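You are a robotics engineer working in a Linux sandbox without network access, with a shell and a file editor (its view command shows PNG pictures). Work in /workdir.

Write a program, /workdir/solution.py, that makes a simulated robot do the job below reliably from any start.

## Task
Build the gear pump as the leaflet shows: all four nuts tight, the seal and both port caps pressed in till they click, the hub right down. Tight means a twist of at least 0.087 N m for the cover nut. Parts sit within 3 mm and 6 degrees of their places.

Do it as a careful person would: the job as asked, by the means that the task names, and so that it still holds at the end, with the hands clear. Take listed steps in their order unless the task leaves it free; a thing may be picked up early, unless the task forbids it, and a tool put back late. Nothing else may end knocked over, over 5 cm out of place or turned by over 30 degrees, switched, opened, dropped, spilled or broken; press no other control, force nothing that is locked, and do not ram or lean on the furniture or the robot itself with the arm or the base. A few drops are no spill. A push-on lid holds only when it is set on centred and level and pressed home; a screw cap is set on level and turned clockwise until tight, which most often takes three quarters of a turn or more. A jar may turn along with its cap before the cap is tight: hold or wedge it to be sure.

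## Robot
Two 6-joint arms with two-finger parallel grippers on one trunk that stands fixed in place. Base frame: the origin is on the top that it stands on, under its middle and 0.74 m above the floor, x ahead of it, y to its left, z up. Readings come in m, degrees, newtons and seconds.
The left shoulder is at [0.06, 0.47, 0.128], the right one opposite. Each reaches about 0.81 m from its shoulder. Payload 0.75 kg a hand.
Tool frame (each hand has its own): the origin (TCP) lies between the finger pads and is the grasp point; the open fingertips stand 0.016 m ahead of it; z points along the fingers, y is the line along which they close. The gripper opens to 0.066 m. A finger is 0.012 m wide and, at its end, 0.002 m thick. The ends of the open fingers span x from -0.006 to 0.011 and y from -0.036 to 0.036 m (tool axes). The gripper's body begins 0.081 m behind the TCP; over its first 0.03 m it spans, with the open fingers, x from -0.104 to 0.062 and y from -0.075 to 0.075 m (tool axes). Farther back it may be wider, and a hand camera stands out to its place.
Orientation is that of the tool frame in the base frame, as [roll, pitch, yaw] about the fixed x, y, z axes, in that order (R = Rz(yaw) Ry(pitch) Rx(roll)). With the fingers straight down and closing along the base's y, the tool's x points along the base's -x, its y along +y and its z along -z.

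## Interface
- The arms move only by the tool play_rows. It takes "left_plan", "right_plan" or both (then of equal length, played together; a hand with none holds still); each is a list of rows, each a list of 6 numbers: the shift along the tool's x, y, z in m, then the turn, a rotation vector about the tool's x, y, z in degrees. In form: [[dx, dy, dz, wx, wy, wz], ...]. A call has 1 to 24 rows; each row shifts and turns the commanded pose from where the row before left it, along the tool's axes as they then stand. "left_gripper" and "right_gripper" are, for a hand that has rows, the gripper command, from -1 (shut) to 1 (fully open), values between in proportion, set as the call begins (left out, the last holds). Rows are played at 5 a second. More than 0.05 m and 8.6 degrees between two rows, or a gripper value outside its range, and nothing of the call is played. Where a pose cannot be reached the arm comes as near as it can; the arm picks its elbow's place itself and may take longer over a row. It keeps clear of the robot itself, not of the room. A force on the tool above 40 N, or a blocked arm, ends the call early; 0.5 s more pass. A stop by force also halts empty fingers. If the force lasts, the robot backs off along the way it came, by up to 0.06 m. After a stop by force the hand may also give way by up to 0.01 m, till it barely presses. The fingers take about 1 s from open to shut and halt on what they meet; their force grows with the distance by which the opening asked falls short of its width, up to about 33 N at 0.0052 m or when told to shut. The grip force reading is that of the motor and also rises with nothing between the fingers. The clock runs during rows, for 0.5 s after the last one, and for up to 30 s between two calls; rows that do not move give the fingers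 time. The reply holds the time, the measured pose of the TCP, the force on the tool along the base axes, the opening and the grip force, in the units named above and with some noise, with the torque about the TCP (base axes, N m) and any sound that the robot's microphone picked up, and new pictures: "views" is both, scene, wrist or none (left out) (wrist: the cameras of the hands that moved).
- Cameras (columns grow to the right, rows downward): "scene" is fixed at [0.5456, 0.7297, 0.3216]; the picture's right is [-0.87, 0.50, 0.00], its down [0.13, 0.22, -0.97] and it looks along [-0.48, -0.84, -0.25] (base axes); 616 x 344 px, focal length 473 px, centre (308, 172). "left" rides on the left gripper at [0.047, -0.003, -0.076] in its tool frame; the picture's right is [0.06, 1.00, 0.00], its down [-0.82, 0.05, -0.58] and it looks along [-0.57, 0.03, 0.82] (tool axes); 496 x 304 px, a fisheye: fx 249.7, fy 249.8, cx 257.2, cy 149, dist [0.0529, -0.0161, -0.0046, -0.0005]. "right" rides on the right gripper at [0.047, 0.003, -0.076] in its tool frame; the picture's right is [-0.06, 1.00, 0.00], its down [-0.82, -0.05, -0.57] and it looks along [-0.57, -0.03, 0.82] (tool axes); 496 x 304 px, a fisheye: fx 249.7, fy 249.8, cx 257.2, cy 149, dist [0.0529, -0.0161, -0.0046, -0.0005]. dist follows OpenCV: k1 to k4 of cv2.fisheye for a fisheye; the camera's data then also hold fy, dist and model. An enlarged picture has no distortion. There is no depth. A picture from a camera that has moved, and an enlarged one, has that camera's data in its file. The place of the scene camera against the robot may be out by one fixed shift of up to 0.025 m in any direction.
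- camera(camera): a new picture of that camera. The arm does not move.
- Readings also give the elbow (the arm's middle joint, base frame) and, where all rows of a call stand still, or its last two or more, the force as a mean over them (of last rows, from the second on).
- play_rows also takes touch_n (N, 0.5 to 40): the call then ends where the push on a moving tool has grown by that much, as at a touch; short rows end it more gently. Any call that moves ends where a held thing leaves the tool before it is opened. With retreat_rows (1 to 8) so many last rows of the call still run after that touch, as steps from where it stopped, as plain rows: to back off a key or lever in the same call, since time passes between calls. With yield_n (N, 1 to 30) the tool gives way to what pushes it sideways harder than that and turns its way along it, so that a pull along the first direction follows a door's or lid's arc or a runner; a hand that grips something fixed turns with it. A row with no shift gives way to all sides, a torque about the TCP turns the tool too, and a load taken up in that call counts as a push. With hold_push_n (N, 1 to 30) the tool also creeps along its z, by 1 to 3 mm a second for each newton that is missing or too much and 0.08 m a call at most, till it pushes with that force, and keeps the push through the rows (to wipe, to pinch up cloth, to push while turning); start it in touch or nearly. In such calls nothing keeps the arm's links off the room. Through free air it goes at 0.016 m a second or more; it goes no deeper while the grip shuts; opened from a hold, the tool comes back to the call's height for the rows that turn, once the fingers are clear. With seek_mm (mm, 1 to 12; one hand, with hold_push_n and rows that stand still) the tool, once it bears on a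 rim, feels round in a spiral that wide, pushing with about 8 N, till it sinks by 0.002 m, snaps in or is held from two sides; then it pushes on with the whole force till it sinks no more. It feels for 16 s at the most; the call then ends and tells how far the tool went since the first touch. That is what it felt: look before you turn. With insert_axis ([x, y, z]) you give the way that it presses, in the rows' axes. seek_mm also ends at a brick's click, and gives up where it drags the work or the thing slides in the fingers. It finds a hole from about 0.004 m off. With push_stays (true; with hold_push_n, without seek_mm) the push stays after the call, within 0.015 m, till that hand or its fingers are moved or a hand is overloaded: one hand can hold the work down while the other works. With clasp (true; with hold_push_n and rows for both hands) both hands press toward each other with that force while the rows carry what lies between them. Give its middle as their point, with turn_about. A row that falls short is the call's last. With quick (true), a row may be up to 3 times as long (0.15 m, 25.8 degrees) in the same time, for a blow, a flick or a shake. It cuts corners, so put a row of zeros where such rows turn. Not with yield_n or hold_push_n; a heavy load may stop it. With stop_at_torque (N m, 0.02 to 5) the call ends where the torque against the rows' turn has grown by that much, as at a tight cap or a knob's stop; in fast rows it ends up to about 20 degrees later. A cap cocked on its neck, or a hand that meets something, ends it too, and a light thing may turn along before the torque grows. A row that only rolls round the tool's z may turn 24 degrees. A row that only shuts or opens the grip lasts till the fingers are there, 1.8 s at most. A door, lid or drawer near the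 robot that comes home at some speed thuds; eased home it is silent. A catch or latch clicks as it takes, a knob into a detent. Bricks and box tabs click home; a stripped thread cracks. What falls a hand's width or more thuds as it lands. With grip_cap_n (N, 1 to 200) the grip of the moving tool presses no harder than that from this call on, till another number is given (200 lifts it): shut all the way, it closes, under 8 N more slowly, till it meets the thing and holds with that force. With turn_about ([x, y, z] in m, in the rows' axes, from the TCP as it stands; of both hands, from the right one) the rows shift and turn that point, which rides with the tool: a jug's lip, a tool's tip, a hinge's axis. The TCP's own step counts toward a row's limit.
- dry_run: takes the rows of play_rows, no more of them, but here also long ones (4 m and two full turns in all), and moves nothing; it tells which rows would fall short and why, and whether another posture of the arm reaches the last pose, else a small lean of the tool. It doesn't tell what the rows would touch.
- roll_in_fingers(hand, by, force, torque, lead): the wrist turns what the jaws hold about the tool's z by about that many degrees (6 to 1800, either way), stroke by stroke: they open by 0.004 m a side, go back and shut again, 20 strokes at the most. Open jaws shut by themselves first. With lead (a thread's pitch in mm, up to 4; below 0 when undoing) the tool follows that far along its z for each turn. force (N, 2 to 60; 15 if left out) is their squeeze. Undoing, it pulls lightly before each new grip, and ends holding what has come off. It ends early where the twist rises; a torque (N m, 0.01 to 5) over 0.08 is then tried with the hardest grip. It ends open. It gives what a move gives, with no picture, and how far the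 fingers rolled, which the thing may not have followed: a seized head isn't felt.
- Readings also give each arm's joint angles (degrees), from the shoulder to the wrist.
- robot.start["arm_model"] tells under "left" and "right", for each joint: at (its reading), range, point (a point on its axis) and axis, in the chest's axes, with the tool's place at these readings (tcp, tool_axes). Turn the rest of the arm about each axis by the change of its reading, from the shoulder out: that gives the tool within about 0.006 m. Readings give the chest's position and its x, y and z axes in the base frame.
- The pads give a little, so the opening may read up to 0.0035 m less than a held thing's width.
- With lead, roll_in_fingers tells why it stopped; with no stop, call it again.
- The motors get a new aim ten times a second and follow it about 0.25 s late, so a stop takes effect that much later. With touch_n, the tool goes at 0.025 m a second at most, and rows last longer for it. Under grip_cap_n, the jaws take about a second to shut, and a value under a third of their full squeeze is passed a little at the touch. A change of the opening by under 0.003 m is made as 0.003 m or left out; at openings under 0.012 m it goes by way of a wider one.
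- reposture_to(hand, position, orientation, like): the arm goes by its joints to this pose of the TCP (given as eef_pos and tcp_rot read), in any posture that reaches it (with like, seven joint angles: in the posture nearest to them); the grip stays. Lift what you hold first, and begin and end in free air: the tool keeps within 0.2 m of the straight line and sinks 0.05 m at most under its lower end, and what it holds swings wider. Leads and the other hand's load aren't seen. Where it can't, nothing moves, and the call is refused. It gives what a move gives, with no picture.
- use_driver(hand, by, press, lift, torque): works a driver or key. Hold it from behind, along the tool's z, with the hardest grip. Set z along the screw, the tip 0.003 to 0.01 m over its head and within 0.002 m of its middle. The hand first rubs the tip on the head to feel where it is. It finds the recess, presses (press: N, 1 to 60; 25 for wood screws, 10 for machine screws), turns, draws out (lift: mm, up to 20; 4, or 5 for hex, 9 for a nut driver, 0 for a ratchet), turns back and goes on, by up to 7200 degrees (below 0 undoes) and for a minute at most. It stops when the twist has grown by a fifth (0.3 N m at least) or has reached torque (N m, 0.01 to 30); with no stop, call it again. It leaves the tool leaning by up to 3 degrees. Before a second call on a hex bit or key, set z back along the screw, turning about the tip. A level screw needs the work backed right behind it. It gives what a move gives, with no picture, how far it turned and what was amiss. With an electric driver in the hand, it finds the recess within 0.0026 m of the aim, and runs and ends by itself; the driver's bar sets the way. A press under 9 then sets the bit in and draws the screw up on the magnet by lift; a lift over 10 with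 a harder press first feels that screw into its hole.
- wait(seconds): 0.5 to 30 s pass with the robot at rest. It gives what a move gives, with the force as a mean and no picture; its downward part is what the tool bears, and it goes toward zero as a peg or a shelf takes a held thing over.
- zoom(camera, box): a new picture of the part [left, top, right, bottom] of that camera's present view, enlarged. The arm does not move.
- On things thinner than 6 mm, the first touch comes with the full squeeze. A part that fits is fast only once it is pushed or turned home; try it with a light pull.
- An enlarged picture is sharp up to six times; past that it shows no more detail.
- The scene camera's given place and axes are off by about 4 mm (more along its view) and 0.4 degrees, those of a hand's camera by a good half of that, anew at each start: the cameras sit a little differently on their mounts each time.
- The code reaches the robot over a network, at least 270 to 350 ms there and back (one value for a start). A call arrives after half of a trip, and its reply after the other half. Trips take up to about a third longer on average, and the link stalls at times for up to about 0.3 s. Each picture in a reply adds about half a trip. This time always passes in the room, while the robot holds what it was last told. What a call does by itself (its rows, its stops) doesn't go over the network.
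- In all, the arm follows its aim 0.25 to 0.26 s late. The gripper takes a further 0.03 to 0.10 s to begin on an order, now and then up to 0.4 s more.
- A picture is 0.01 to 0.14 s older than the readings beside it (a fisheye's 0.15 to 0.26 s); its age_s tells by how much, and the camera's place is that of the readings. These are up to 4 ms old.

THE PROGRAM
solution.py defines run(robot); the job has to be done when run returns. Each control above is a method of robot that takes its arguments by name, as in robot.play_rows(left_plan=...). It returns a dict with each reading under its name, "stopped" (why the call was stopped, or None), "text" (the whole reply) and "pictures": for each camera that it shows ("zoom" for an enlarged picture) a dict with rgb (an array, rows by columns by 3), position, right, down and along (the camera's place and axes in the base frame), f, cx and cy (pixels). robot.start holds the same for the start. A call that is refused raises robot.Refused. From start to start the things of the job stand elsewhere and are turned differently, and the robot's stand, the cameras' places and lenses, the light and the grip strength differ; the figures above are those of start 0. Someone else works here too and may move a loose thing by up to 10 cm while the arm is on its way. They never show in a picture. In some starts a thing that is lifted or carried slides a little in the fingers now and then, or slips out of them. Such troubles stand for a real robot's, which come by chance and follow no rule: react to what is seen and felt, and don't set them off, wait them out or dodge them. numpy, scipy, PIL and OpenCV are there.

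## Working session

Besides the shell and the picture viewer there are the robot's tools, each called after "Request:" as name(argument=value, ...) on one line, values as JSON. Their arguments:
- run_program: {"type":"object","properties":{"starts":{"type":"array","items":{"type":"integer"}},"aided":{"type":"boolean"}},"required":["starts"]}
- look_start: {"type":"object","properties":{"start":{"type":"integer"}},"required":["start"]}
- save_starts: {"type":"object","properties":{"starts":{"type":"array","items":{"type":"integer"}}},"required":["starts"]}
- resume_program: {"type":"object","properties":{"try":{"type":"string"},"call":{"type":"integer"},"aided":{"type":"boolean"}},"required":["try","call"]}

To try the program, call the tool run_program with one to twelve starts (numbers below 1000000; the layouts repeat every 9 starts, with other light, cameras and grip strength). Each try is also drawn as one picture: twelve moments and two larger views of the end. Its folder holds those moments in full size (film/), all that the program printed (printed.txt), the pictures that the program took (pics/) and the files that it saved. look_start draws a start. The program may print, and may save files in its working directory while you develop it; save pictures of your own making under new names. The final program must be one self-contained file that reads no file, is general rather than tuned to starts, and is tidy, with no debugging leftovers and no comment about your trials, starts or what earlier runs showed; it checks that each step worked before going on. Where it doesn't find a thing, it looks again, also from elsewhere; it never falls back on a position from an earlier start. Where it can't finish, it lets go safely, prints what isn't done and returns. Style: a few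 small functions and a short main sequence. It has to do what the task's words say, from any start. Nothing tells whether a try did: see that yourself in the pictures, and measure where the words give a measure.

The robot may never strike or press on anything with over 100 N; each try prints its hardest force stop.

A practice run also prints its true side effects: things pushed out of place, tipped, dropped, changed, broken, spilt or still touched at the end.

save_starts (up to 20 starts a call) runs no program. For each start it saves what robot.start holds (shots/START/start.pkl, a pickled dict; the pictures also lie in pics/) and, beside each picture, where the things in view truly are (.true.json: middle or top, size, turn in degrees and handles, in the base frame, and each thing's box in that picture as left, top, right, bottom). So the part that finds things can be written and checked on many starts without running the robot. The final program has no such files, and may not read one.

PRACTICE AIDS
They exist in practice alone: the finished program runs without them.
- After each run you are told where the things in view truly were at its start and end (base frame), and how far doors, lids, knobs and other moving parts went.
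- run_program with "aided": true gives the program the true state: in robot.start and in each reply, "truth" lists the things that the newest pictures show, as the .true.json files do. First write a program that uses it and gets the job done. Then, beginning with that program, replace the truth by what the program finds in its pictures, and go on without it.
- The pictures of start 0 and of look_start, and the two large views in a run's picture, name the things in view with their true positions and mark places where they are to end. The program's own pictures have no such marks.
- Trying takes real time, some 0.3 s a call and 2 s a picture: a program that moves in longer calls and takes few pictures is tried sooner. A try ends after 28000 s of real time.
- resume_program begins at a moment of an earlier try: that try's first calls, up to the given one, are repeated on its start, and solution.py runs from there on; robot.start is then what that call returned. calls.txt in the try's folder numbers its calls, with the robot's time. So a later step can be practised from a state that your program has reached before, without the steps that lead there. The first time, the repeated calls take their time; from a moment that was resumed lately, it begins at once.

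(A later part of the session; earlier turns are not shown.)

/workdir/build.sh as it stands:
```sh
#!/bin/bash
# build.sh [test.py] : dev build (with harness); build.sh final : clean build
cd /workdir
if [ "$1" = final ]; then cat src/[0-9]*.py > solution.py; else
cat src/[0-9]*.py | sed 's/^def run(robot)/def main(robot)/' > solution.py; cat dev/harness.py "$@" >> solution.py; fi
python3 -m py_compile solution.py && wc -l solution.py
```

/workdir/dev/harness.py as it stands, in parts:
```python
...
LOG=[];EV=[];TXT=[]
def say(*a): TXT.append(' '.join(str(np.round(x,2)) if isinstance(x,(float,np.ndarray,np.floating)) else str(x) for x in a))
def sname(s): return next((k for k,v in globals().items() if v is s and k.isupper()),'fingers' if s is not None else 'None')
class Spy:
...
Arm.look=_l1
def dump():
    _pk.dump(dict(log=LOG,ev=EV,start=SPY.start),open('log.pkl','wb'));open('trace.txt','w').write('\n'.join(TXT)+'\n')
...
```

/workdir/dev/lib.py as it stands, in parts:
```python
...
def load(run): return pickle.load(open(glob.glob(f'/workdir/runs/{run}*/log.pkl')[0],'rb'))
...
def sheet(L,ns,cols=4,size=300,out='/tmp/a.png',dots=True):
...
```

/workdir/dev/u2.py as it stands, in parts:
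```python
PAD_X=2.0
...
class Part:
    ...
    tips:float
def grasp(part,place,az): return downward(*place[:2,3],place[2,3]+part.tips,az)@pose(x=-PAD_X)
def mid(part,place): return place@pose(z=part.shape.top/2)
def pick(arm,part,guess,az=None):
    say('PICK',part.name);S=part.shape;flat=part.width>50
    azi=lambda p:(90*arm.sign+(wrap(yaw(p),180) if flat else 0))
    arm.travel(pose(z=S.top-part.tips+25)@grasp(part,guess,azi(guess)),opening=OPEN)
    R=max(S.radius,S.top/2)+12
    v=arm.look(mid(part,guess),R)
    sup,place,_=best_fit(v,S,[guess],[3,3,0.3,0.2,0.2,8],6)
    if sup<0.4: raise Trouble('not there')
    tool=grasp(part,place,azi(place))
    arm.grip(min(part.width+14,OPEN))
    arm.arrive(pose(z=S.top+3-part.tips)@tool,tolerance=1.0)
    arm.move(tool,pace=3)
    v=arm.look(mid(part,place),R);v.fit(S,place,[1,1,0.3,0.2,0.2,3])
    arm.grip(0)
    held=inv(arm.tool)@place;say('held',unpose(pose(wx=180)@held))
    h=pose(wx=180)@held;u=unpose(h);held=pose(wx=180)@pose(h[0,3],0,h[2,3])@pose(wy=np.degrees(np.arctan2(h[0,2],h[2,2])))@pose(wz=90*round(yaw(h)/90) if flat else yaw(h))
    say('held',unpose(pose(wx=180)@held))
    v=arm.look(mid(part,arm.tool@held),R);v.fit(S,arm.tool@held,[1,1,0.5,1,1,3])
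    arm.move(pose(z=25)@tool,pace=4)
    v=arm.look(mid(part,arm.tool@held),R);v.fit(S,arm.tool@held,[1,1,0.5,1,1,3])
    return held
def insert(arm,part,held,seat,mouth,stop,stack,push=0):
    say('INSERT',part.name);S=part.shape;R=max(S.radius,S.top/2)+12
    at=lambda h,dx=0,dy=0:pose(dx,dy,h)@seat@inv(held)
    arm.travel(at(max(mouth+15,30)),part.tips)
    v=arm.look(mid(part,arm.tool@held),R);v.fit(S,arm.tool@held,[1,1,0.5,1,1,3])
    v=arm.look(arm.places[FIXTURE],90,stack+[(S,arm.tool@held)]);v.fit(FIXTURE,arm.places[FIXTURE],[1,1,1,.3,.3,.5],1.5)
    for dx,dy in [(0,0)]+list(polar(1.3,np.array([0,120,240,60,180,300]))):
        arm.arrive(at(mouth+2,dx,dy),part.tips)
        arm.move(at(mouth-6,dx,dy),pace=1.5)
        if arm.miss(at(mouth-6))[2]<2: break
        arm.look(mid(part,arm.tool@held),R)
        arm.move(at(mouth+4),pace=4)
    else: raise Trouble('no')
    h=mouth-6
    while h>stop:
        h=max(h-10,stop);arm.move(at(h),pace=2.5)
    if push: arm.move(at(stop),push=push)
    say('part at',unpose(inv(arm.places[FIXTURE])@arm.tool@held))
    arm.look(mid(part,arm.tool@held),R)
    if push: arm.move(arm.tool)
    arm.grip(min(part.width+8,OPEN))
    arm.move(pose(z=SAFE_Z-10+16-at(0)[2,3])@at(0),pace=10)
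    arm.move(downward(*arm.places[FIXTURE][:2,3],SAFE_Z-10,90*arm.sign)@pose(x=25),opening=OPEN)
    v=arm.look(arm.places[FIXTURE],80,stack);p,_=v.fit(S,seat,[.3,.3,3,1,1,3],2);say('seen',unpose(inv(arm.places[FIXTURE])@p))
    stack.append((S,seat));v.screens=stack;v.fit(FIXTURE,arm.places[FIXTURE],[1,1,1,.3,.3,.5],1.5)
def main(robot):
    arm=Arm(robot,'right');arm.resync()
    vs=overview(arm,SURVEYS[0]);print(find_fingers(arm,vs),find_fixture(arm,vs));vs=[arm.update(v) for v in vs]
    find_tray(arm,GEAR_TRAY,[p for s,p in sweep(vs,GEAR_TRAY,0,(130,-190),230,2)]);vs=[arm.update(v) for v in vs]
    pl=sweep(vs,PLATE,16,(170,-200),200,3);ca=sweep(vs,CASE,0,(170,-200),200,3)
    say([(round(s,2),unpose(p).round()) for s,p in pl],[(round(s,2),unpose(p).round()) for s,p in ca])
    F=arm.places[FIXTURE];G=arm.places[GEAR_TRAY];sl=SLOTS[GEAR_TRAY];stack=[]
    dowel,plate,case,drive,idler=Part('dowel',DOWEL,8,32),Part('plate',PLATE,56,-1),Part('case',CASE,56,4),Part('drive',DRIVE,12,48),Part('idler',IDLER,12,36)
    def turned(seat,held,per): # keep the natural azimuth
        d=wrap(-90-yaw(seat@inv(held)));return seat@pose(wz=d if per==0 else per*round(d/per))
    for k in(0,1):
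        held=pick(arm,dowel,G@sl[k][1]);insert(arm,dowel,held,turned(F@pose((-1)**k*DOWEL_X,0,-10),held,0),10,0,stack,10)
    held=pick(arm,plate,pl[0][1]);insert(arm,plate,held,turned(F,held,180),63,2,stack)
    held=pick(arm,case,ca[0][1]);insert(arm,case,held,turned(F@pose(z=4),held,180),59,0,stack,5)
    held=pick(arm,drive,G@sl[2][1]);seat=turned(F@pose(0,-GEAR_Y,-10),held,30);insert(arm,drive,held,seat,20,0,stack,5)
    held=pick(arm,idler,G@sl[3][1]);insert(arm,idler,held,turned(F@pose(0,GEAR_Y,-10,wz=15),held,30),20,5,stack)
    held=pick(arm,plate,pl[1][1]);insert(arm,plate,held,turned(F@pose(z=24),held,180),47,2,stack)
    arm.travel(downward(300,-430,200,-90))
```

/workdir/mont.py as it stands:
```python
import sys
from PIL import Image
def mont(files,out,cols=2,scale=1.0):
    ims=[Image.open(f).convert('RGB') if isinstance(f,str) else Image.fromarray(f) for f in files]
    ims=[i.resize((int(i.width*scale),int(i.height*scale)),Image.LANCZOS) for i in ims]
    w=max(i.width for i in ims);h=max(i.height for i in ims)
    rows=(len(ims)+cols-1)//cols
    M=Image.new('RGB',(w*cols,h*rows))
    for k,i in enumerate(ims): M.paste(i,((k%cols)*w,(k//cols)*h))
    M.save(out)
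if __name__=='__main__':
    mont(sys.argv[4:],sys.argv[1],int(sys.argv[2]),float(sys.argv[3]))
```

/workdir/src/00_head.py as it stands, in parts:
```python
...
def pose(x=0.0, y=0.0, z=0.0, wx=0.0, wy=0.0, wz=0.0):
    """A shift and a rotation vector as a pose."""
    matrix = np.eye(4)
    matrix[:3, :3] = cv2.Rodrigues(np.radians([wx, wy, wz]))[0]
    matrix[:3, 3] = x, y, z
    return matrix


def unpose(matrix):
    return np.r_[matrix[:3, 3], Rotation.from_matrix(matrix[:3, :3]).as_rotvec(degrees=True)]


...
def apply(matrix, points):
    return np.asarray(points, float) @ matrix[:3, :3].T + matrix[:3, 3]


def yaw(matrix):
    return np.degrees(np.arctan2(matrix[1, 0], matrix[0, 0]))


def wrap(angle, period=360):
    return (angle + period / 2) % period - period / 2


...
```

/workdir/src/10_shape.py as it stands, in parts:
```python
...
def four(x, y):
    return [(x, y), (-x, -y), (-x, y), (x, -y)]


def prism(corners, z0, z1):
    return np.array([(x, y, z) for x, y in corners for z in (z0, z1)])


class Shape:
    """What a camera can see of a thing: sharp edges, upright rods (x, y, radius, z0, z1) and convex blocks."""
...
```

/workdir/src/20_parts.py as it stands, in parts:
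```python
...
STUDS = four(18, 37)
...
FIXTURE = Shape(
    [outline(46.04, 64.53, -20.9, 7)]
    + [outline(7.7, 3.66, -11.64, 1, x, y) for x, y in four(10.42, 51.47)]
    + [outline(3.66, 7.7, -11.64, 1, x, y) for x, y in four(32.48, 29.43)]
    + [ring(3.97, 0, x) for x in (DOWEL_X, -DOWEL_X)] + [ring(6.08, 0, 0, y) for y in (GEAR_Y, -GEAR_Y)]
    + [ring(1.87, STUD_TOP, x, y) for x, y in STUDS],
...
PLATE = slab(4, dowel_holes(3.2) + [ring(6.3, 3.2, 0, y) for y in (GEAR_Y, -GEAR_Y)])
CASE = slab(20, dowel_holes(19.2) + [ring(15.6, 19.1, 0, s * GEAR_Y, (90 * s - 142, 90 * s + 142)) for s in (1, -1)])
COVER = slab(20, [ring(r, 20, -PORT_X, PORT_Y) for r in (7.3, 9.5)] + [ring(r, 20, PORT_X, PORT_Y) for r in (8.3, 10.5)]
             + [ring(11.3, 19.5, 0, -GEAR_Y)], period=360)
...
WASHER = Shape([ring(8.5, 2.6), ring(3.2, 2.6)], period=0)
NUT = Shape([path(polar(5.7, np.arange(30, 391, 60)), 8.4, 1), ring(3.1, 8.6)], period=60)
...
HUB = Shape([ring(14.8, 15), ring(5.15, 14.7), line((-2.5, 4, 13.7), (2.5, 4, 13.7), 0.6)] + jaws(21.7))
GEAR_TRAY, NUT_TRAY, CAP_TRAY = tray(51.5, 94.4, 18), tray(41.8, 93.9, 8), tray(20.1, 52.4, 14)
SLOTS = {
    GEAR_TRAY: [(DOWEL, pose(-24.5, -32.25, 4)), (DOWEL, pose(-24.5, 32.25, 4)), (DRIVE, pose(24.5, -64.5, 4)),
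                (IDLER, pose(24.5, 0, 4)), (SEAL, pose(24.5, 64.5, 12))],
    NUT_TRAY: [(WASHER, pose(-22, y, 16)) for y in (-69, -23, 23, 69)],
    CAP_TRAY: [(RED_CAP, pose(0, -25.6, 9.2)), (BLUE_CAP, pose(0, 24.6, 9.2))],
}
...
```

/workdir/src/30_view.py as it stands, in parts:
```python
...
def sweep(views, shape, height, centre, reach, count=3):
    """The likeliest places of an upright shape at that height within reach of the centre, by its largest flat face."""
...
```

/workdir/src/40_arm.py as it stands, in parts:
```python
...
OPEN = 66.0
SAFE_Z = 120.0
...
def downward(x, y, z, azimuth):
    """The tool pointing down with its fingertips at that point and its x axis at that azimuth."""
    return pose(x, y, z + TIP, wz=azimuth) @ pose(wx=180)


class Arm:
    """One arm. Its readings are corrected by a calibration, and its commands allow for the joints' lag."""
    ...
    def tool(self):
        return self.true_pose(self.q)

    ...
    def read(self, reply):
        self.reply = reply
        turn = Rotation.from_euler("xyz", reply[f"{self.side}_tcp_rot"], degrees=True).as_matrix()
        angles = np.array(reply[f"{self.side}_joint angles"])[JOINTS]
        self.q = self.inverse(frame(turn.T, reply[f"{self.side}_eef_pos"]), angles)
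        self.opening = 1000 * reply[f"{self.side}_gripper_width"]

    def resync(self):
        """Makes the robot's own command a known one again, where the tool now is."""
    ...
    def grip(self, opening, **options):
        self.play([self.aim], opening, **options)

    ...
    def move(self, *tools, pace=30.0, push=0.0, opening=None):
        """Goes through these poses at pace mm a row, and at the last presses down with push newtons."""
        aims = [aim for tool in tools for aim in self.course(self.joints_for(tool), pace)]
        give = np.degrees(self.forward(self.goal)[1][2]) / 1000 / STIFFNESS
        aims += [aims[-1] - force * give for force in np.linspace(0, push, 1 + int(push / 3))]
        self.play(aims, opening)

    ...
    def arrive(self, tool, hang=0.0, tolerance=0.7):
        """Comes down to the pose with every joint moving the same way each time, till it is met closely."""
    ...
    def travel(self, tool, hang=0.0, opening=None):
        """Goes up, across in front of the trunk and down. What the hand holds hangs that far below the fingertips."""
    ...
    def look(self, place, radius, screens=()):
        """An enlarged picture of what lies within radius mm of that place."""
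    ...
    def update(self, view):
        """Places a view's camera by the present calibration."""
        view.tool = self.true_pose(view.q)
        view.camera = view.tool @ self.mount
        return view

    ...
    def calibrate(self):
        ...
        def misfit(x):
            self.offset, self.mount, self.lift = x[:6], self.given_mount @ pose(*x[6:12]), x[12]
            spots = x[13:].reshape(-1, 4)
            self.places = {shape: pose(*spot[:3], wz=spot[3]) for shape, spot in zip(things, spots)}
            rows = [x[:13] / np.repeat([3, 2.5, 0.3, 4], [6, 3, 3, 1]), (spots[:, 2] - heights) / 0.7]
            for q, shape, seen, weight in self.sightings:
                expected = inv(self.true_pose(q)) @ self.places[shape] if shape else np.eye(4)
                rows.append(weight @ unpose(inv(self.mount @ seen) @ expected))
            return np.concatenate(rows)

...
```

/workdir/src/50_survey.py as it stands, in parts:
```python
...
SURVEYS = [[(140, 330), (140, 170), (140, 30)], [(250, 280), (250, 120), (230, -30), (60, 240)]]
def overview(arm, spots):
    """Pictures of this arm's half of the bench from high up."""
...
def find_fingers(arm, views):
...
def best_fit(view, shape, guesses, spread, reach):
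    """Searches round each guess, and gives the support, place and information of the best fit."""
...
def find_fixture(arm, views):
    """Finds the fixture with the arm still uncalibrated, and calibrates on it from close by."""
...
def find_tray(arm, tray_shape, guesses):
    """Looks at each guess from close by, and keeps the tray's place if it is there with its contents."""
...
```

```bash
cd /workdir && sed -i 's|(spots\[:, 2\] - heights) / 0.7|(spots[:, 2] - heights) / 1.5|' src/40_arm.py && python3 - <<'E'
h=open('dev/harness.py').read()
h=h[:h.index('def dump')]+'''import io as _io
STATE=None;SNAPS={}
class _P(_pk.Pickler):
    def persistent_id(s,o):
        if o is SPY: return 'SPY'
        if type(o).__name__ in('Shape','Part'):
            n=sname(o);return n if n!='fingers' else None
        if isinstance(o,type) and o.__name__ in('Arm','View','Shape','Part','Job'): return o.__name__
class _U(_pk.Unpickler):
    def persistent_load(s,n): return globals()[n]
def snap(obj):
    b=_io.BytesIO();_P(b).dump(obj);SNAPS[SPY.n]=_zl.compress(b.getvalue());say('SNAP',SPY.n)
def restore(): return _U(_io.BytesIO(_zl.decompress(STATE['snap']))).load() if STATE and STATE.get('snap') else None
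def dump():
    _pk.dump(dict(log=LOG,ev=EV,start=SPY.start,snaps=SNAPS),open('log.pkl','wb'));open('trace.txt','w').write('\\n'.join(TXT)+'\\n')
def run(robot):
    global SPY,STATE
    SPY=Spy(robot);t=_tm.time()
    if robot.start['clock']>0:
        STATE=_pk.loads(_zl.decompress(_b64.b64decode(STATE_B64)));SPY.n=STATE['n']
        SPY.start=dict(STATE['start'],**{k:v for k,v in robot.start.items() if k not in('pictures','arm_model')})
    try: main(SPY)
    except Exception: print(_tb.format_exc()[-900:]);say(_tb.format_exc())
    finally: print('calls',SPY.n,'clock',SPY.clock,'real',round(_tm.time()-t));dump()
'''
open('dev/harness.py','w').write(h)
E
cat > dev/mkstate.py <<'E'
import sys,glob,pickle,zlib,base64
L=pickle.load(open(glob.glob(f'/workdir/runs/{sys.argv[1]}*/log.pkl')[0],'rb'));n=int(sys.argv[2])
st=dict(L['start']);st['pictures']={k:{a:b for a,b in p.items() if a!='rgb'} for k,p in st['pictures'].items()}
s=base64.b64encode(zlib.compress(pickle.dumps(dict(start=st,n=n,snap=L.get('snaps',{}).get(n))))).decode()
open('/workdir/dev/state.py','w').write(f'STATE_B64="{s}"\n');print(len(s),sorted(L.get('snaps',{})))
E
python3 dev/mkstate.py 012 224; tail -3 runs/012_start0/calls.txt
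python3 - <<'E'
s=open('/workdir/dev/u2.py').read()
s=s[:s.index('def main')]
s=s.replace("azi=lambda p:(90*arm.sign+(wrap(yaw(p),180) if flat else 0))","azi=lambda p:(az if az is not None else 90*arm.sign+(wrap(yaw(p),180) if flat else 0))")
s=s.replace("[3,3,0.3,0.2,0.2,8],6)","[3,3,3 if flat else .3,0.2,0.2,8],6)")
s=s.replace("def grasp(part,place,az): return downward(*place[:2,3],place[2,3]+part.tips,az)@pose(x=-PAD_X)","def grasp(part,place,az): return downward(*place[:2,3],place[2,3]+part.tips,az)@pose(x=-PAD_X*(part.shape is not NUT))\ndef turned(arm,seat,held,per):\n    d=wrap(90*arm.sign-yaw(seat@inv(held)));return seat@pose(wz=d if per==0 else per*round(d/per))\ndef around(arm,place,S,R=20,h=22):\n    for t in(-70,0,70):\n        arm.travel(downward(*place[:2,3],place[2,3]+S.top+h,90*arm.sign+t),opening=OPEN) if t<0 else arm.move(downward(*place[:2,3],place[2,3]+S.top+h,90*arm.sign+t))\n        v=arm.look(place@pose(z=S.top/2),R);best_fit(v,S,[place],[3,3,.5,.2,.2,8],4)")
s=s.replace("    arm.move(downward(*arm.places[FIXTURE][:2,3],SAFE_Z-10,90*arm.sign)@pose(x=25),opening=OPEN)\n","    stack.append((S,seat));return\n")
open('/workdir/dev/ub.py','w').write(s)
E
cat > dev/u3.py <<'E'
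def main(robot):
    arm=Arm(robot,'left');arm.resync()
    vs=overview(arm,SURVEYS[0]);print(find_fingers(arm,vs),find_fixture(arm,vs));vs=[arm.update(v) for v in vs]
    tv=find_tray(arm,NUT_TRAY,[p for s,p in sweep(vs,NUT_TRAY,0,(130,190),230,2)]);vs=[arm.update(v) for v in vs]
    co=sweep(vs,COVER,0,(50,200),180,3);hu=sweep(vs,HUB,0,(50,250),180,3);G=arm.places[NUT_TRAY];nu=sweep([arm.update(tv)],NUT,G[2,3]+8,G[:2,3],100,6)
    for l in(co,hu,nu): say([(round(float(s),2),unpose(p).round()[[0,1,5]].tolist()) for s,p in l])
    F=arm.places[FIXTURE];sl=SLOTS[NUT_TRAY];stack=[(PLATE,F@pose(z=24)),(CASE,F@pose(z=4))]
    cover,washer,nut=Part('cover',COVER,56,4),Part('washer',WASHER,17,-1),Part('nut',NUT,10,1.5)
    around(arm,hu[0][1],HUB,24);around(arm,G@sl[0][1],WASHER,14);around(arm,nu[0][1],NUT,14)
    held=pick(arm,cover,co[0][1]);insert(arm,cover,held,F@pose(z=28),43,0,stack,5)
    around(arm,F@pose(z=28),COVER,60,40)
    for k in range(4):
        held=pick(arm,washer,G@sl[k][1]);insert(arm,washer,held,turned(arm,F@pose(*STUDS[k],48),held,0),15,3,stack)
    snap((arm,nu,hu,stack))
    p=nu[0][1];held=pick(arm,nut,p,90+wrap(yaw(p),60));seat=turned(arm,F@pose(*STUDS[0],51),held,0)
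    at=lambda h:pose(z=h)@seat@inv(held)
    arm.travel(at(25));arm.look(arm.tool@held,16);arm.arrive(at(14));arm.move(at(8),pace=1);arm.look(arm.tool@held,16)
    snap((arm,nu,hu,stack,held,seat))
    for k in range(3):
        r=robot.roll_in_fingers(hand='left',by=1800,force=15,torque=0.12,lead=1);arm.read(r);say(unpose(inv(F)@arm.tool@held),arm.opening,r['left_force']);arm.look(seat@pose(z=8),20)
E
./build.sh dev/state.py dev/ub.py dev/u3.py
cat > tr.sh <<'E'
#!/bin/bash
# compact trace: tr.sh RUN [sed-range] 
sed -n "${2:-1,\$}p" /workdir/runs/$1*/trace.txt | sed -E 's/  */ /g; s/\[ /[/g; s/ \]/]/g; s/-0\. /0 /g; s/\. / /g; s/\.\]/]/g; s/,//g; s/ t[0-9.]+ / /' | cut -c1-${3:-170}
E
chmod +x tr.sh
```

```text
2808 []
222 463.4 s zoom
223 469.3 s play_rows
224 471.3 s play_rows
793 solution.py
```

Request:
resume_program(try="012_start0", call=224)

```text
start 0: the program ran to its end; ended at 490 s after 9 calls; force stops 0; side effects: none; picture: runs/013_start0/film.png
truly, at the start (base frame, m): drive gear middle [0.069, -0.275, 0.045], turned 90.0 degrees; idler gear middle [0.069, -0.21, 0.027], turned 90.0 degrees; dowel pin middle [0.02, -0.242, 0.028], turned 90.0 degrees; wear plate middle [0.17, -0.299, 0.018], turned 90.0 degrees; dowel pin middle [0.02, -0.178, 0.028], turned 90.0 degrees; wear plate middle [0.175, -0.166, 0.018], turned 93.0 degrees; thick washer middle [0.123, 0.171, 0.018], turned 90.0 degrees; thick washer middle [0.123, 0.217, 0.018], turned 90.0 degrees; thick washer middle [0.123, 0.263, 0.018], turned 90.0 degrees; thick washer middle [0.123, 0.309, 0.018], turned 90.0 degrees; gear case middle [0.265, -0.132, 0.01], turned 88.0 degrees; front cover middle [0.063, 0.146, 0.01], turned 99.0 degrees; coupling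 hub middle [0.055, 0.271, 0.011], turned 113.0 degrees; cover nut middle [0.158, 0.177, 0.013], turned 84.0 degrees; cover nut middle [0.18, 0.223, 0.013], turned 81.0 degrees; cover nut middle [0.155, 0.273, 0.013], turned 91.0 degrees
truly, at the end (base frame, m): drive gear middle [0.115, 0.002, 0.062], turned 90.0 degrees; wear plate middle [0.115, 0.016, 0.032], turned 90.0 degrees; wear plate middle [0.115, 0.016, 0.056], turned 90.0 degrees; thick washer middle [0.123, 0.171, 0.018], turned 90.0 degrees; thick washer middle [0.123, 0.217, 0.018], turned 90.0 degrees; thick washer middle [0.123, 0.263, 0.018], turned 90.0 degrees; thick washer middle [0.123, 0.309, 0.018], turned 90.0 degrees; gear case middle [0.115, 0.016, 0.044], turned 90.0 degrees; front cover middle [0.063, 0.146, 0.01], turned 99.0 degrees; coupling hub middle [0.055, 0.271, 0.011], turned 113.0 degrees; cover nut middle [0.158, 0.177, 0.013], turned 84.0 degrees; cover nut middle [0.18, 0.223, 0.013], turned 81.0 degrees; cover nut middle [0.155, 0.273, 0.013], turned 91.0 degrees; cover nut middle [0.153, 0.312, 0.013], turned 87.0 degrees; shaft seal middle [0.069, -0.146, 0.02], turned 90.0 degrees; port cap middle [0.245, -0.01, 0.018], turned 90.0 degrees
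True False
Traceback (most recent call last):
  File "solution.py", line 709, in run
    try: main(SPY)
         ~~~~^^^^^
  File "solution.py", line 780, in main
    F=arm.places[FIXTURE];sl=SLOTS[NUT_TRAY];stack=[(PLATE,F@pose(z=24)),(CASE,F@pose(z=4))]
      ~~~~~~~~~~^^^^^^^^^
KeyError: <<run_path>.Shape object at 0x7f0006940980>

calls 233 clock 489.7 real 20
```

```bash
cd /workdir && python3 - <<'E'
s=open('dev/u3.py').read()
s=s.replace("def main(robot):\n","FIXTURE=Shape([FIXTURE.edges[FIXTURE.edges[:,2]!=0]],[(x,y,2.86,28,62) for x,y in STUDS],[prism(four(28,47),-20,27)],period=180)\ndef main(robot):\n")
open('dev/u3.py','w').write(s)
E
./build.sh dev/state.py dev/ub.py dev/u3.py
```

```text
794 solution.py
```

Request:
resume_program(try="012_start0", call=224, aided=true)

```text
start 0: the program ran to its end; ended at 1033 s after 178 calls; force stops 0; side effects: none; picture: runs/014_start0/film.png
truly, at the start (base frame, m): drive gear middle [0.069, -0.275, 0.045], turned 90.0 degrees; idler gear middle [0.069, -0.21, 0.027], turned 90.0 degrees; dowel pin middle [0.02, -0.242, 0.028], turned 90.0 degrees; wear plate middle [0.17, -0.299, 0.018], turned 90.0 degrees; dowel pin middle [0.02, -0.178, 0.028], turned 90.0 degrees; wear plate middle [0.175, -0.166, 0.018], turned 93.0 degrees; thick washer middle [0.123, 0.171, 0.018], turned 90.0 degrees; thick washer middle [0.123, 0.217, 0.018], turned 90.0 degrees; thick washer middle [0.123, 0.263, 0.018], turned 90.0 degrees; thick washer middle [0.123, 0.309, 0.018], turned 90.0 degrees; gear case middle [0.265, -0.132, 0.01], turned 88.0 degrees; front cover middle [0.063, 0.146, 0.01], turned 99.0 degrees; coupling hub middle [0.055, 0.271, 0.011], turned 113.0 degrees; cover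 nut middle [0.158, 0.177, 0.013], turned 84.0 degrees; cover nut middle [0.18, 0.223, 0.013], turned 81.0 degrees; cover nut middle [0.155, 0.273, 0.013], turned 91.0 degrees
truly, at the end (base frame, m): drive gear middle [0.115, 0.001, 0.062], turned 90.0 degrees; idler gear middle [0.115, 0.028, 0.044], turned 74.0 degrees; dowel pin middle [0.136, 0.015, 0.04], turned 89.0 degrees; wear plate middle [0.115, 0.015, 0.032], turned 90.0 degrees; dowel pin middle [0.095, 0.015, 0.04], turned 90.0 degrees; wear plate middle [0.115, 0.015, 0.056], turned 90.0 degrees; thick washer middle [0.133, 0.051, 0.079], turned 88.0 degrees; thick washer middle [0.097, -0.023, 0.079], turned 90.0 degrees; thick washer middle [0.097, 0.052, 0.079], turned 90.0 degrees; thick washer middle [0.133, -0.023, 0.079], turned 91.0 degrees; gear case middle [0.115, 0.015, 0.044], turned 90.0 degrees; front cover middle [0.115, 0.015, 0.068], turned 90.0 degrees; coupling hub middle [0.055, 0.271, 0.011], turned 113.0 degrees; cover nut middle [0.158, 0.177, 0.013], turned 84.0 degrees; cover nut middle [0.18, 0.223, 0.013], turned 81.0 degrees; cover nut middle [0.133, 0.052, 0.089], turned 140.0 degrees
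True True
calls 402 clock 1032.1 real 627
```

```bash
cd /workdir && ./tr.sh 014 '1,$' 230 | grep -v -e ' look ' -e ' mv ' -e 'cal \[' -e 'FIXTURE' -e '^held' | awk 'NR<=34 || /PICK nut/{f=1} NR<=34||f&&NR>34{print} NR==34{f=0}'; ./tr.sh 014 | sed -n '/INSERT nut\|PICK nut/,$p' | grep ' mv '; ./tr.sh 014 | grep -e 'part at' -e ARR | head -20; python3 - <<'E'
exec(open('/workdir/dev/lib.py').read())
L=load('014');T={}
for e in L['log']:
    for t in e.get('r',{}).get('truth',[]): T[t['name'],t['size'][0]]=t
for t in T.values(): print({k:v for k,v in t.items() if k!='box'})
E
```

```text
 fit@239 NUT_TRAY [152.5 230.8 8.5 1.5 4.1 0.5] d [1.2 1.1 8.5 1.5 4.1 0.5] sup 0.65
 fit@239 NUT_TRAY [152.5 230.2 9.7 -0.9 0.4 0.4] d [0 -0.6 1.2 -2.4 -3.7 -0.1] sup 0.94
[(0.49 [65.0 143.0 8.0]) (0.24 [239.0 23.0 0.0]) (0.22 [125.0 7.0 88.0])]
[(0.47 [60.0 268.0 180.0]) (0.3 [123.0 166.0 100.0]) (0.3 [50.0 151.0 172.0])]
[(0.47 [158.0 271.0 4.0]) (0.46 [157.0 309.0 56.0]) (0.46 [183.0 221.0 52.0]) (0.46 [162.0 175.0 52.0]) (0.37 [51.0 153.0 48.0]) (0.3 [61.0 270.0 4.0])]
 fit@242 HUB [58.7 271.1 0.7 0.4 0 -175] d [-0.2 -0.3 0.7 0 0.3 -1] sup 0.49
 fit@244 HUB [58.7 271 0.8 0 0.3 -174.8] d [-0.1 -0.2 0.8 -0.2 0 -0.8] sup 0.53
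 fit@246 HUB [59 270.9 -0.3 -0.5 0.1 -175.1] d [0.3 -0.2 -0.3 -0.1 -0.3 -1.1] sup 0.52
 fit@249 WASHER [125.7 170.9 16.9 0 0 0.1] d [-0.2 -0.2 -0.5 0 0 0] sup 0.97
 fit@251 WASHER [126 170.4 16.1 0.2 0.1 0.1] d [-0.2 -0.4 -1.3 0.2 0.1 0.1] sup 0.94
 fit@253 WASHER [127 170.8 15.6 0 0.2 0.1] d [0.7 -0.3 -1.8 0 0.2 0.1] sup 0.96
 fit@256 NUT [158.2 272.7 10.7 0 0.1 1.5] d [0.4 0.1 1.2 0 0.1 0.5] sup 0.97
 fit@258 NUT [158.1 272.4 10.8 -0.1 0 1.6] d [-0.1 0.6 1.4 -0.1 0 0.6] sup 0.97
 fit@260 NUT [158.2 272.3 10.6 0 0 1.7] d [-0.4 0 1.2 0 0 0.7] sup 0.95
PICK cover
 fit@263 COVER [66.1 146 -0.5 -0.1 0.1 9.1] d [0.4 -0.3 -0.5 -0.1 0.1 1.1] sup 0.93
 264 grip 66.0 -> w 66.0 f 0.1 [65.7 140.4 45.9]
 267 l ARR [66.4 144 22.5] err [-0.1 0.3 -0] [0.1 0.1 -0.1] F [0.8 -1.2 2.3] w 66.0 
 fit@269 COVER [66.6 146.3 0 0 0.1 9.1] d [0.5 0.2 0.5 0 0.1 -0] sup 0.93
 270 grip 0.0 -> w 55.9 f 33.2 [66.4 144 3.3]
 fit@271 COVER [66.1 146.2 -0.2 -0.1 0 9.2] d [0 0.2 0.3 0 0.2 -0.1] sup 0.91
 fit@273 COVER [65.4 149.2 21.2 0.5 0 9.2] d [0 0.1 0.3 -0.2 0.3 -0.2] sup 0.9
INSERT cover
 fit@275 COVER [115.5 16.6 109 1 0.3 -0.2] d [-0.1 0.2 0.3 -0.1 0.4 -0.1] sup 0.89
 278 l ARR [117.3 11.5 104.5] err [-0.1 0.3 -1.2] [0.2 -0.2 -0] F [0.5 -1.8 0.5] w 55.9 
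part at [-0.41 0.12 28.54 0.12 -0.08 0.1]
 287 grip 64.0 -> w 63.9 f 0.1 [117 12.2 59.8]
 fit@290 COVER [116.2 13.7 56.6 -0.2 -0.2 0.4] d [0.5 0.1 0.9 -0.2 -0.2 0.5] sup 0.71
 fit@292 COVER [116.3 14.7 56.4 0.2 0 0.3] d [0.2 0.3 0.7 0.2 0 0.3] sup 0.73
 fit@294 COVER [117.5 14 56.4 -0.4 0.2 0] d [-0.2 0 0.7 -0.4 0.2 0.1] sup 0.77
PICK washer
 fit@296 WASHER [126.1 170.6 16.7 0.2 0.1 0.1] d [-0.1 -0.1 -0.7 0.2 0.1 0.1] sup 0.92
 297 grip 31.0 -> w 30.8 f 0.1 [128.3 166.8 47.3]
 299 l ARR [126.1 168.6 22.3] err [0.9 -0.4 1] [-0.1 -0.1 0] F [1.8 -0.3 1.9] w 30.8 
PICK nut
 fit@380 NUT [158.1 272.1 10.4 -0.1 0 1.7] d [-0.1 0.4 0.9 -0.1 0 0.7] sup 0.96
 381 grip 24.0 -> w 23.9 f 0.0 [158.4 272.3 44.3]
 383 l ARR [158.1 272.1 22] err [-0.2 0.3 1.3] [-0.2 0 -0.1] F [1.0 0.6 2.3] w 23.9 
 fit@385 NUT [158.3 272.6 9.8 0.1 0 1.8] d [0.2 0.6 -0.6 0.3 0 0.1] sup 0.91
 386 grip 0.0 -> w 10.3 f 33.1 [158 272.3 12.7]
 fit@387 NUT [158 273.1 9.9 2 -0.3 1.6] d [0 1.1 -0.4 2.1 -0.1 -0.1] sup 0.8
 fit@389 NUT [156.4 273.5 33.8 -0.3 0.1 1.3] d [-0.1 0.9 0.2 -0.2 0.1 -0.5] sup 0.85
 394 l ARR [135.3 50.8 95] err [-0.1 -0.5 0.5] [0 0.2 -0.2] F [1.0 -1.3 2.6] w 10.3 
SNAP 396
 # 397 roll_in_fingers fingers rolled: 121.0 | strokes: 4
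[22.19 39.76 51.7 1.26 2.15 -170.54] 65.5 [2.0 0.5 2.5]
 # 399 roll_in_fingers fingers rolled: 160.0 | strokes: 4
[20.27 37.56 51.72 1.54 3.11 -170.96] 66.0 [-0.6 0.5 0.3]
 # 401 roll_in_fingers fingers rolled: 268.0 | strokes: 5 | stopped: the twist at the wrist rose to the torque asked for
[19.51 39.01 50.81 1.9 2.24 -124.13] 18.4 [0.3 1.5 -0.7]
 379 l mv [158.3 270.6 43] err [0.3 0.8 2.4] [-0.2 -0.1 0.1] F [0.6 -0.8 2.1] w 65.5 
 384 l mv [158.1 272.1 11.9] err [-0.1 -0.2 1.2] [-0.3 -0.1 -0.1] F [1.5 -0.7 3.7] w 23.9 
 388 l mv [158.1 272.1 36.9] err [-1.6 0.8 -0.9] [-0.1 0 0.1] F [-0.4 -0.4 -3.4] w 10.3 
 390 l mv [135.3 50.8 106] err [-0.5 -0.9 -1.6] [-0.5 0 0.2] F [0.0 0.1 3.3] w 10.3 
 395 l mv [135.3 50.8 89] err [0.1 0.1 0.7] [0 0.1 -0.1] F [0.9 -0.9 4.1] w 10.3 
 267 l ARR [66.4 144 22.5] err [-0.1 0.3 -0] [0.1 0.1 -0.1] F [0.8 -1.2 2.3] w 66.0 
 278 l ARR [117.3 11.5 104.5] err [-0.1 0.3 -1.2] [0.2 -0.2 -0] F [0.5 -1.8 0.5] w 55.9 
part at [-0.41 0.12 28.54 0.12 -0.08 0.1]
 299 l ARR [126.1 168.6 22.3] err [0.9 -0.4 1] [-0.1 -0.1 0] F [1.8 -0.3 1.9] w 30.8 
 309 l ARR [135.3 48.5 92.4] err [0.2 0.1 -0.4] [-0.2 0.2 -0] F [0.7 0.3 1.7] w 15.4 
part at [17.96 37.29 51.24 -0.26 0.15 0.04]
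 319 l ARR [126.2 214.1 22.3] err [0.9 0.1 0.3] [0.2 0 -0.1] F [1.1 -0.8 2.7] w 31.5 
 330 l ARR [99.3 -24.3 90.9] err [0 0.3 -1] [0.3 -0.1 -0.1] F [0.4 -1.0 2.6] w 15.4 
part at [-18.28 -37.41 51.2 -0.12 -0.19 -0.02]
 340 l ARR [126.6 260.2 22.2] err [0 0 1.5] [0 -0.1 -0.3] F [1.4 -0.6 2.0] w 31.5 
 351 l ARR [99.3 48.4 92.5] err [-0.3 -0.6 0.3] [-0.2 -0.1 -0] F [0.0 -2.1 2.7] w 15.2 
part at [-18.3 36.61 52.29 -0.12 -0.06 0.39]
 361 l ARR [126.6 306 22.3] err [-0.2 -0.1 1.1] [-0.1 0 0.2] F [1.6 -0.9 2.0] w 31.5 
 373 l ARR [135.3 -25.7 92.4] err [-0.1 -0.2 -0.1] [-0.1 0.1 -0.1] F [1.1 0.3 1.6] w 15.4 
part at [17.73 -37.3 51.23 -0.19 0.06 -0.02]
 383 l ARR [158.1 272.1 22] err [-0.2 0.3 1.3] [-0.2 0 -0.1] F [1.0 0.6 2.3] w 23.9 
 394 l ARR [135.3 50.8 95] err [-0.1 -0.5 0.5] [0 0.2 -0.2] F [1.0 -1.3 2.6] w 10.3 
{'name': 'drive gear', 'centre': [0.115, 0.001, 0.062], 'size': [0.03, 0.03, 0.081], 'yaw': 90.0, 'tilt': 0, 'foot_top_z': [0.021, 0.102]}
{'name': 'idler gear', 'centre': [0.115, 0.028, 0.044], 'size': [0.03, 0.03, 0.046], 'yaw': 74.0, 'tilt': 0, 'foot_top_z': [0.021, 0.067]}
{'name': 'dowel pin', 'centre': [0.095, 0.015, 0.04], 'size': [0.008, 0.008, 0.048], 'yaw': 90.0, 'tilt': 0, 'foot_top_z': [0.016, 0.064]}
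{'name': 'wear plate', 'centre': [0.115, 0.015, 0.056], 'size': [0.094, 0.056, 0.004], 'yaw': 90.0, 'tilt': 0, 'foot_top_z': [0.054, 0.058]}
{'name': 'thick washer', 'centre': [0.133, -0.023, 0.079], 'size': [0.017, 0.017, 0.003], 'yaw': 91.0, 'tilt': 0, 'foot_top_z': [0.078, 0.081]}
{'name': 'gear case', 'centre': [0.115, 0.015, 0.044], 'size': [0.094, 0.056, 0.02], 'yaw': 90.0, 'tilt': 0, 'foot_top_z': [0.034, 0.054]}
{'name': 'front cover', 'centre': [0.115, 0.015, 0.068], 'size': [0.094, 0.056, 0.02], 'yaw': 90.0, 'tilt': 0, 'foot_top_z': [0.058, 0.078]}
{'name': 'coupling hub', 'centre': [0.055, 0.271, 0.011], 'size': [0.03, 0.03, 0.022], 'yaw': 113.0, 'tilt': 0, 'foot_top_z': [0.0, 0.022]}
{'name': 'cover nut', 'centre': [0.133, 0.052, 0.089], 'size': [0.01, 0.012, 0.009], 'yaw': 140.0, 'tilt': 0, 'foot_top_z': [0.085, 0.094]}
```

```bash
cd /workdir && python3 - <<'E'
exec(open('/workdir/dev/lib.py').read())
L=load('014')
for e in L['log'][-8:]:
    r=e['r']
    if e['call']!='zoom': print(e['n'],r['clock'],r['left_wrist_torque'],r['left_joint angles'],r['left_gripper_width'])
    print('   ',[(t['centre'],t['yaw'],t['tilt']) for t in r.get('truth',[]) if t['name']=='cover nut' and t['centre'][2]>.05])
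sheet(L,[244,251,258,292,303,305,385,387,391,396,398,402],4,300)
E
```

```text
395 838.3 [0.03, -0.01, 0.0] [79.8, 16.4, 0.0, 91.9, -0.7, 73.6, -6.6] 0.0103
    [([0.133, 0.052, 0.091], 87.0, 0)]
    [([0.133, 0.052, 0.091], 87.0, 0)]
397 898.3 [0.03, 0.05, 0.2] [79.7, 17.6, 0.0, 91.7, -1.9, 74.0, -174.3] 0.0655
    [([0.133, 0.052, 0.091], -34.0, 0)]
    [([0.133, 0.052, 0.091], -34.0, 0)]
399 981.2 [0.02, -0.04, 0.26] [80.1, 18.4, 0.0, 90.6, -2.1, 74.9, -174.3] 0.066
    [([0.133, 0.052, 0.09], 150.0, 0)]
    [([0.133, 0.052, 0.09], 150.0, 0)]
401 1032.1 [0.06, -0.02, 0.05] [80.0, 18.3, 0.0, 90.8, -1.8, 75.0, -127.7] 0.0184
    [([0.133, 0.052, 0.089], 140.0, 0)]
    [([0.133, 0.052, 0.089], 140.0, 0)]
```

View /tmp/a.png

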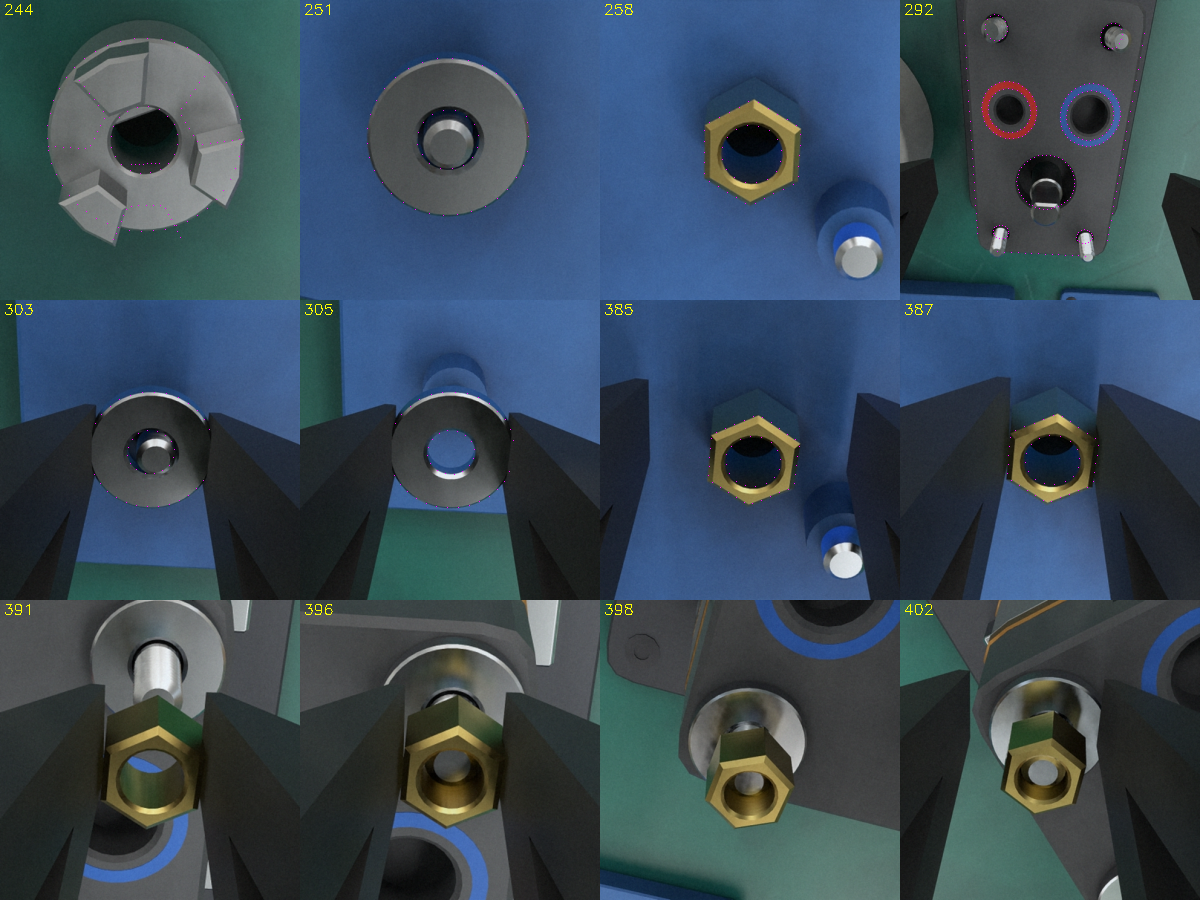

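```bash
cd /workdir && python3 dev/mkstate.py 014 396 && cat > dev/u4.py <<'E'
FIXTURE=Shape([FIXTURE.edges[FIXTURE.edges[:,2]!=0]],[(x,y,2.86,28,62) for x,y in STUDS],[prism(four(28,47),-20,27)],period=180)
def roll(arm,by,opening=None,step=20,wait=0,**k):
    n=int(np.ceil(abs(by)/step));rows=[[0]*6]*wait+[[0,0,0,0,0,by/n]]*n+[[0]*6]
    if opening is not None: k['left_gripper']=float(np.clip(2*opening/OPEN-1,-1,1))
    q0=arm.q[5];arm.read(arm.robot.play_rows(left_plan=rows,**k));d=np.array([0,0,0,0,0,arm.dir*by]);arm.aim=arm.aim+d;arm.goal=arm.goal+d
    r=arm.reply;say(arm.robot.n,r['clock'],'roll',by,'got',arm.q[5]-q0,'lag',arm.aim[5]-arm.q[5],'w',arm.opening,'gf',r['left_grasp_force'],'T',r['left_wrist_torque'][2],'Fz',r['left_force'][2],'tip',apply(inv(arm.places[FIXTURE])@arm.tool,(0,0,16)).round(1),[(round(t['centre'][2]*1e3),t['yaw']) for t in r.get('truth',[]) if t['name']=='cover nut' and t['centre'][2]>.05],r['stopped'] or '')
def main(robot):
    arm,nu,hu,stack,held,seat=restore();arm.read(robot.start);F=arm.places[FIXTURE]
    arm.dir=np.sign(arm.axes[5]@arm.rest_tool[:3,2]);say('dir',arm.dir,arm.q)
    for s in(1,-1): say(robot.dry_run(left_plan=[[0,0,0,0,0,s*15]]*12)['text'][:500])
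    roll(arm,30);arm.grip(18)
    arm.move(downward(*seat[:2,3],F[2,3]+54.5,60),pace=2)
    for k in range(14):
        roll(arm,-180);arm.grip(0,grip_cap_n=15);roll(arm,180)
        if abs(arm.reply['left_wrist_torque'][2])>0.14 or k%4==3: snap((arm,nu,hu,stack,held,seat));arm.look(seat@pose(z=8),20)
        arm.grip(18)
E
./build.sh dev/state.py dev/ub.py dev/u4.py
```

```text
13420 [378, 396]
789 solution.py
```

Request:
resume_program(try="014_start0", call=396, aided=true)

```text
start 0: the program ran to its end; ended at 966 s after 64 calls; force stops 0; side effects: gear washer is still touched; picture: runs/015_start0/film.png
truly, at the start (base frame, m): drive gear middle [0.069, -0.275, 0.045], turned 90.0 degrees; idler gear middle [0.069, -0.21, 0.027], turned 90.0 degrees; dowel pin middle [0.02, -0.242, 0.028], turned 90.0 degrees; wear plate middle [0.17, -0.299, 0.018], turned 90.0 degrees; dowel pin middle [0.02, -0.178, 0.028], turned 90.0 degrees; wear plate middle [0.175, -0.166, 0.018], turned 93.0 degrees; thick washer middle [0.123, 0.171, 0.018], turned 90.0 degrees; thick washer middle [0.123, 0.217, 0.018], turned 90.0 degrees; thick washer middle [0.123, 0.263, 0.018], turned 90.0 degrees; thick washer middle [0.123, 0.309, 0.018], turned 90.0 degrees; gear case middle [0.265, -0.132, 0.01], turned 88.0 degrees; front cover middle [0.063, 0.146, 0.01], turned 99.0 degrees; coupling hub middle [0.055, 0.271, 0.011], turned 113.0 degrees; cover nut middle [0.158, 0.177, 0.013], turned 84.0 degrees; cover nut middle [0.18, 0.223, 0.013], turned 81.0 degrees; cover nut middle [0.155, 0.273, 0.013], turned 91.0 degrees
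truly, at the end (base frame, m): drive gear middle [0.115, 0.002, 0.062], turned 90.0 degrees; idler gear middle [0.115, 0.029, 0.044], turned 75.0 degrees; dowel pin middle [0.135, 0.016, 0.04], turned 89.0 degrees; wear plate middle [0.115, 0.016, 0.032], turned 90.0 degrees; dowel pin middle [0.094, 0.015, 0.04], turned 90.0 degrees; wear plate middle [0.114, 0.016, 0.056], turned 90.0 degrees; thick washer middle [0.132, 0.053, 0.08], turned -125.0 degrees; thick washer middle [0.097, -0.021, 0.079], turned 90.0 degrees; thick washer middle [0.096, 0.052, 0.079], turned 89.0 degrees; thick washer middle [0.132, -0.021, 0.079], turned 91.0 degrees; gear case middle [0.115, 0.015, 0.044], turned 90.0 degrees; front cover middle [0.114, 0.016, 0.068], turned 90.0 degrees; coupling hub middle [0.055, 0.271, 0.011], turned 113.0 degrees; cover nut middle [0.158, 0.177, 0.013], turned 84.0 degrees; cover nut middle [0.18, 0.223, 0.013], turned 81.0 degrees; cover nut middle [0.133, 0.052, 0.09], turned 64.0 degrees
calls 460 clock 965.6 real 286
```

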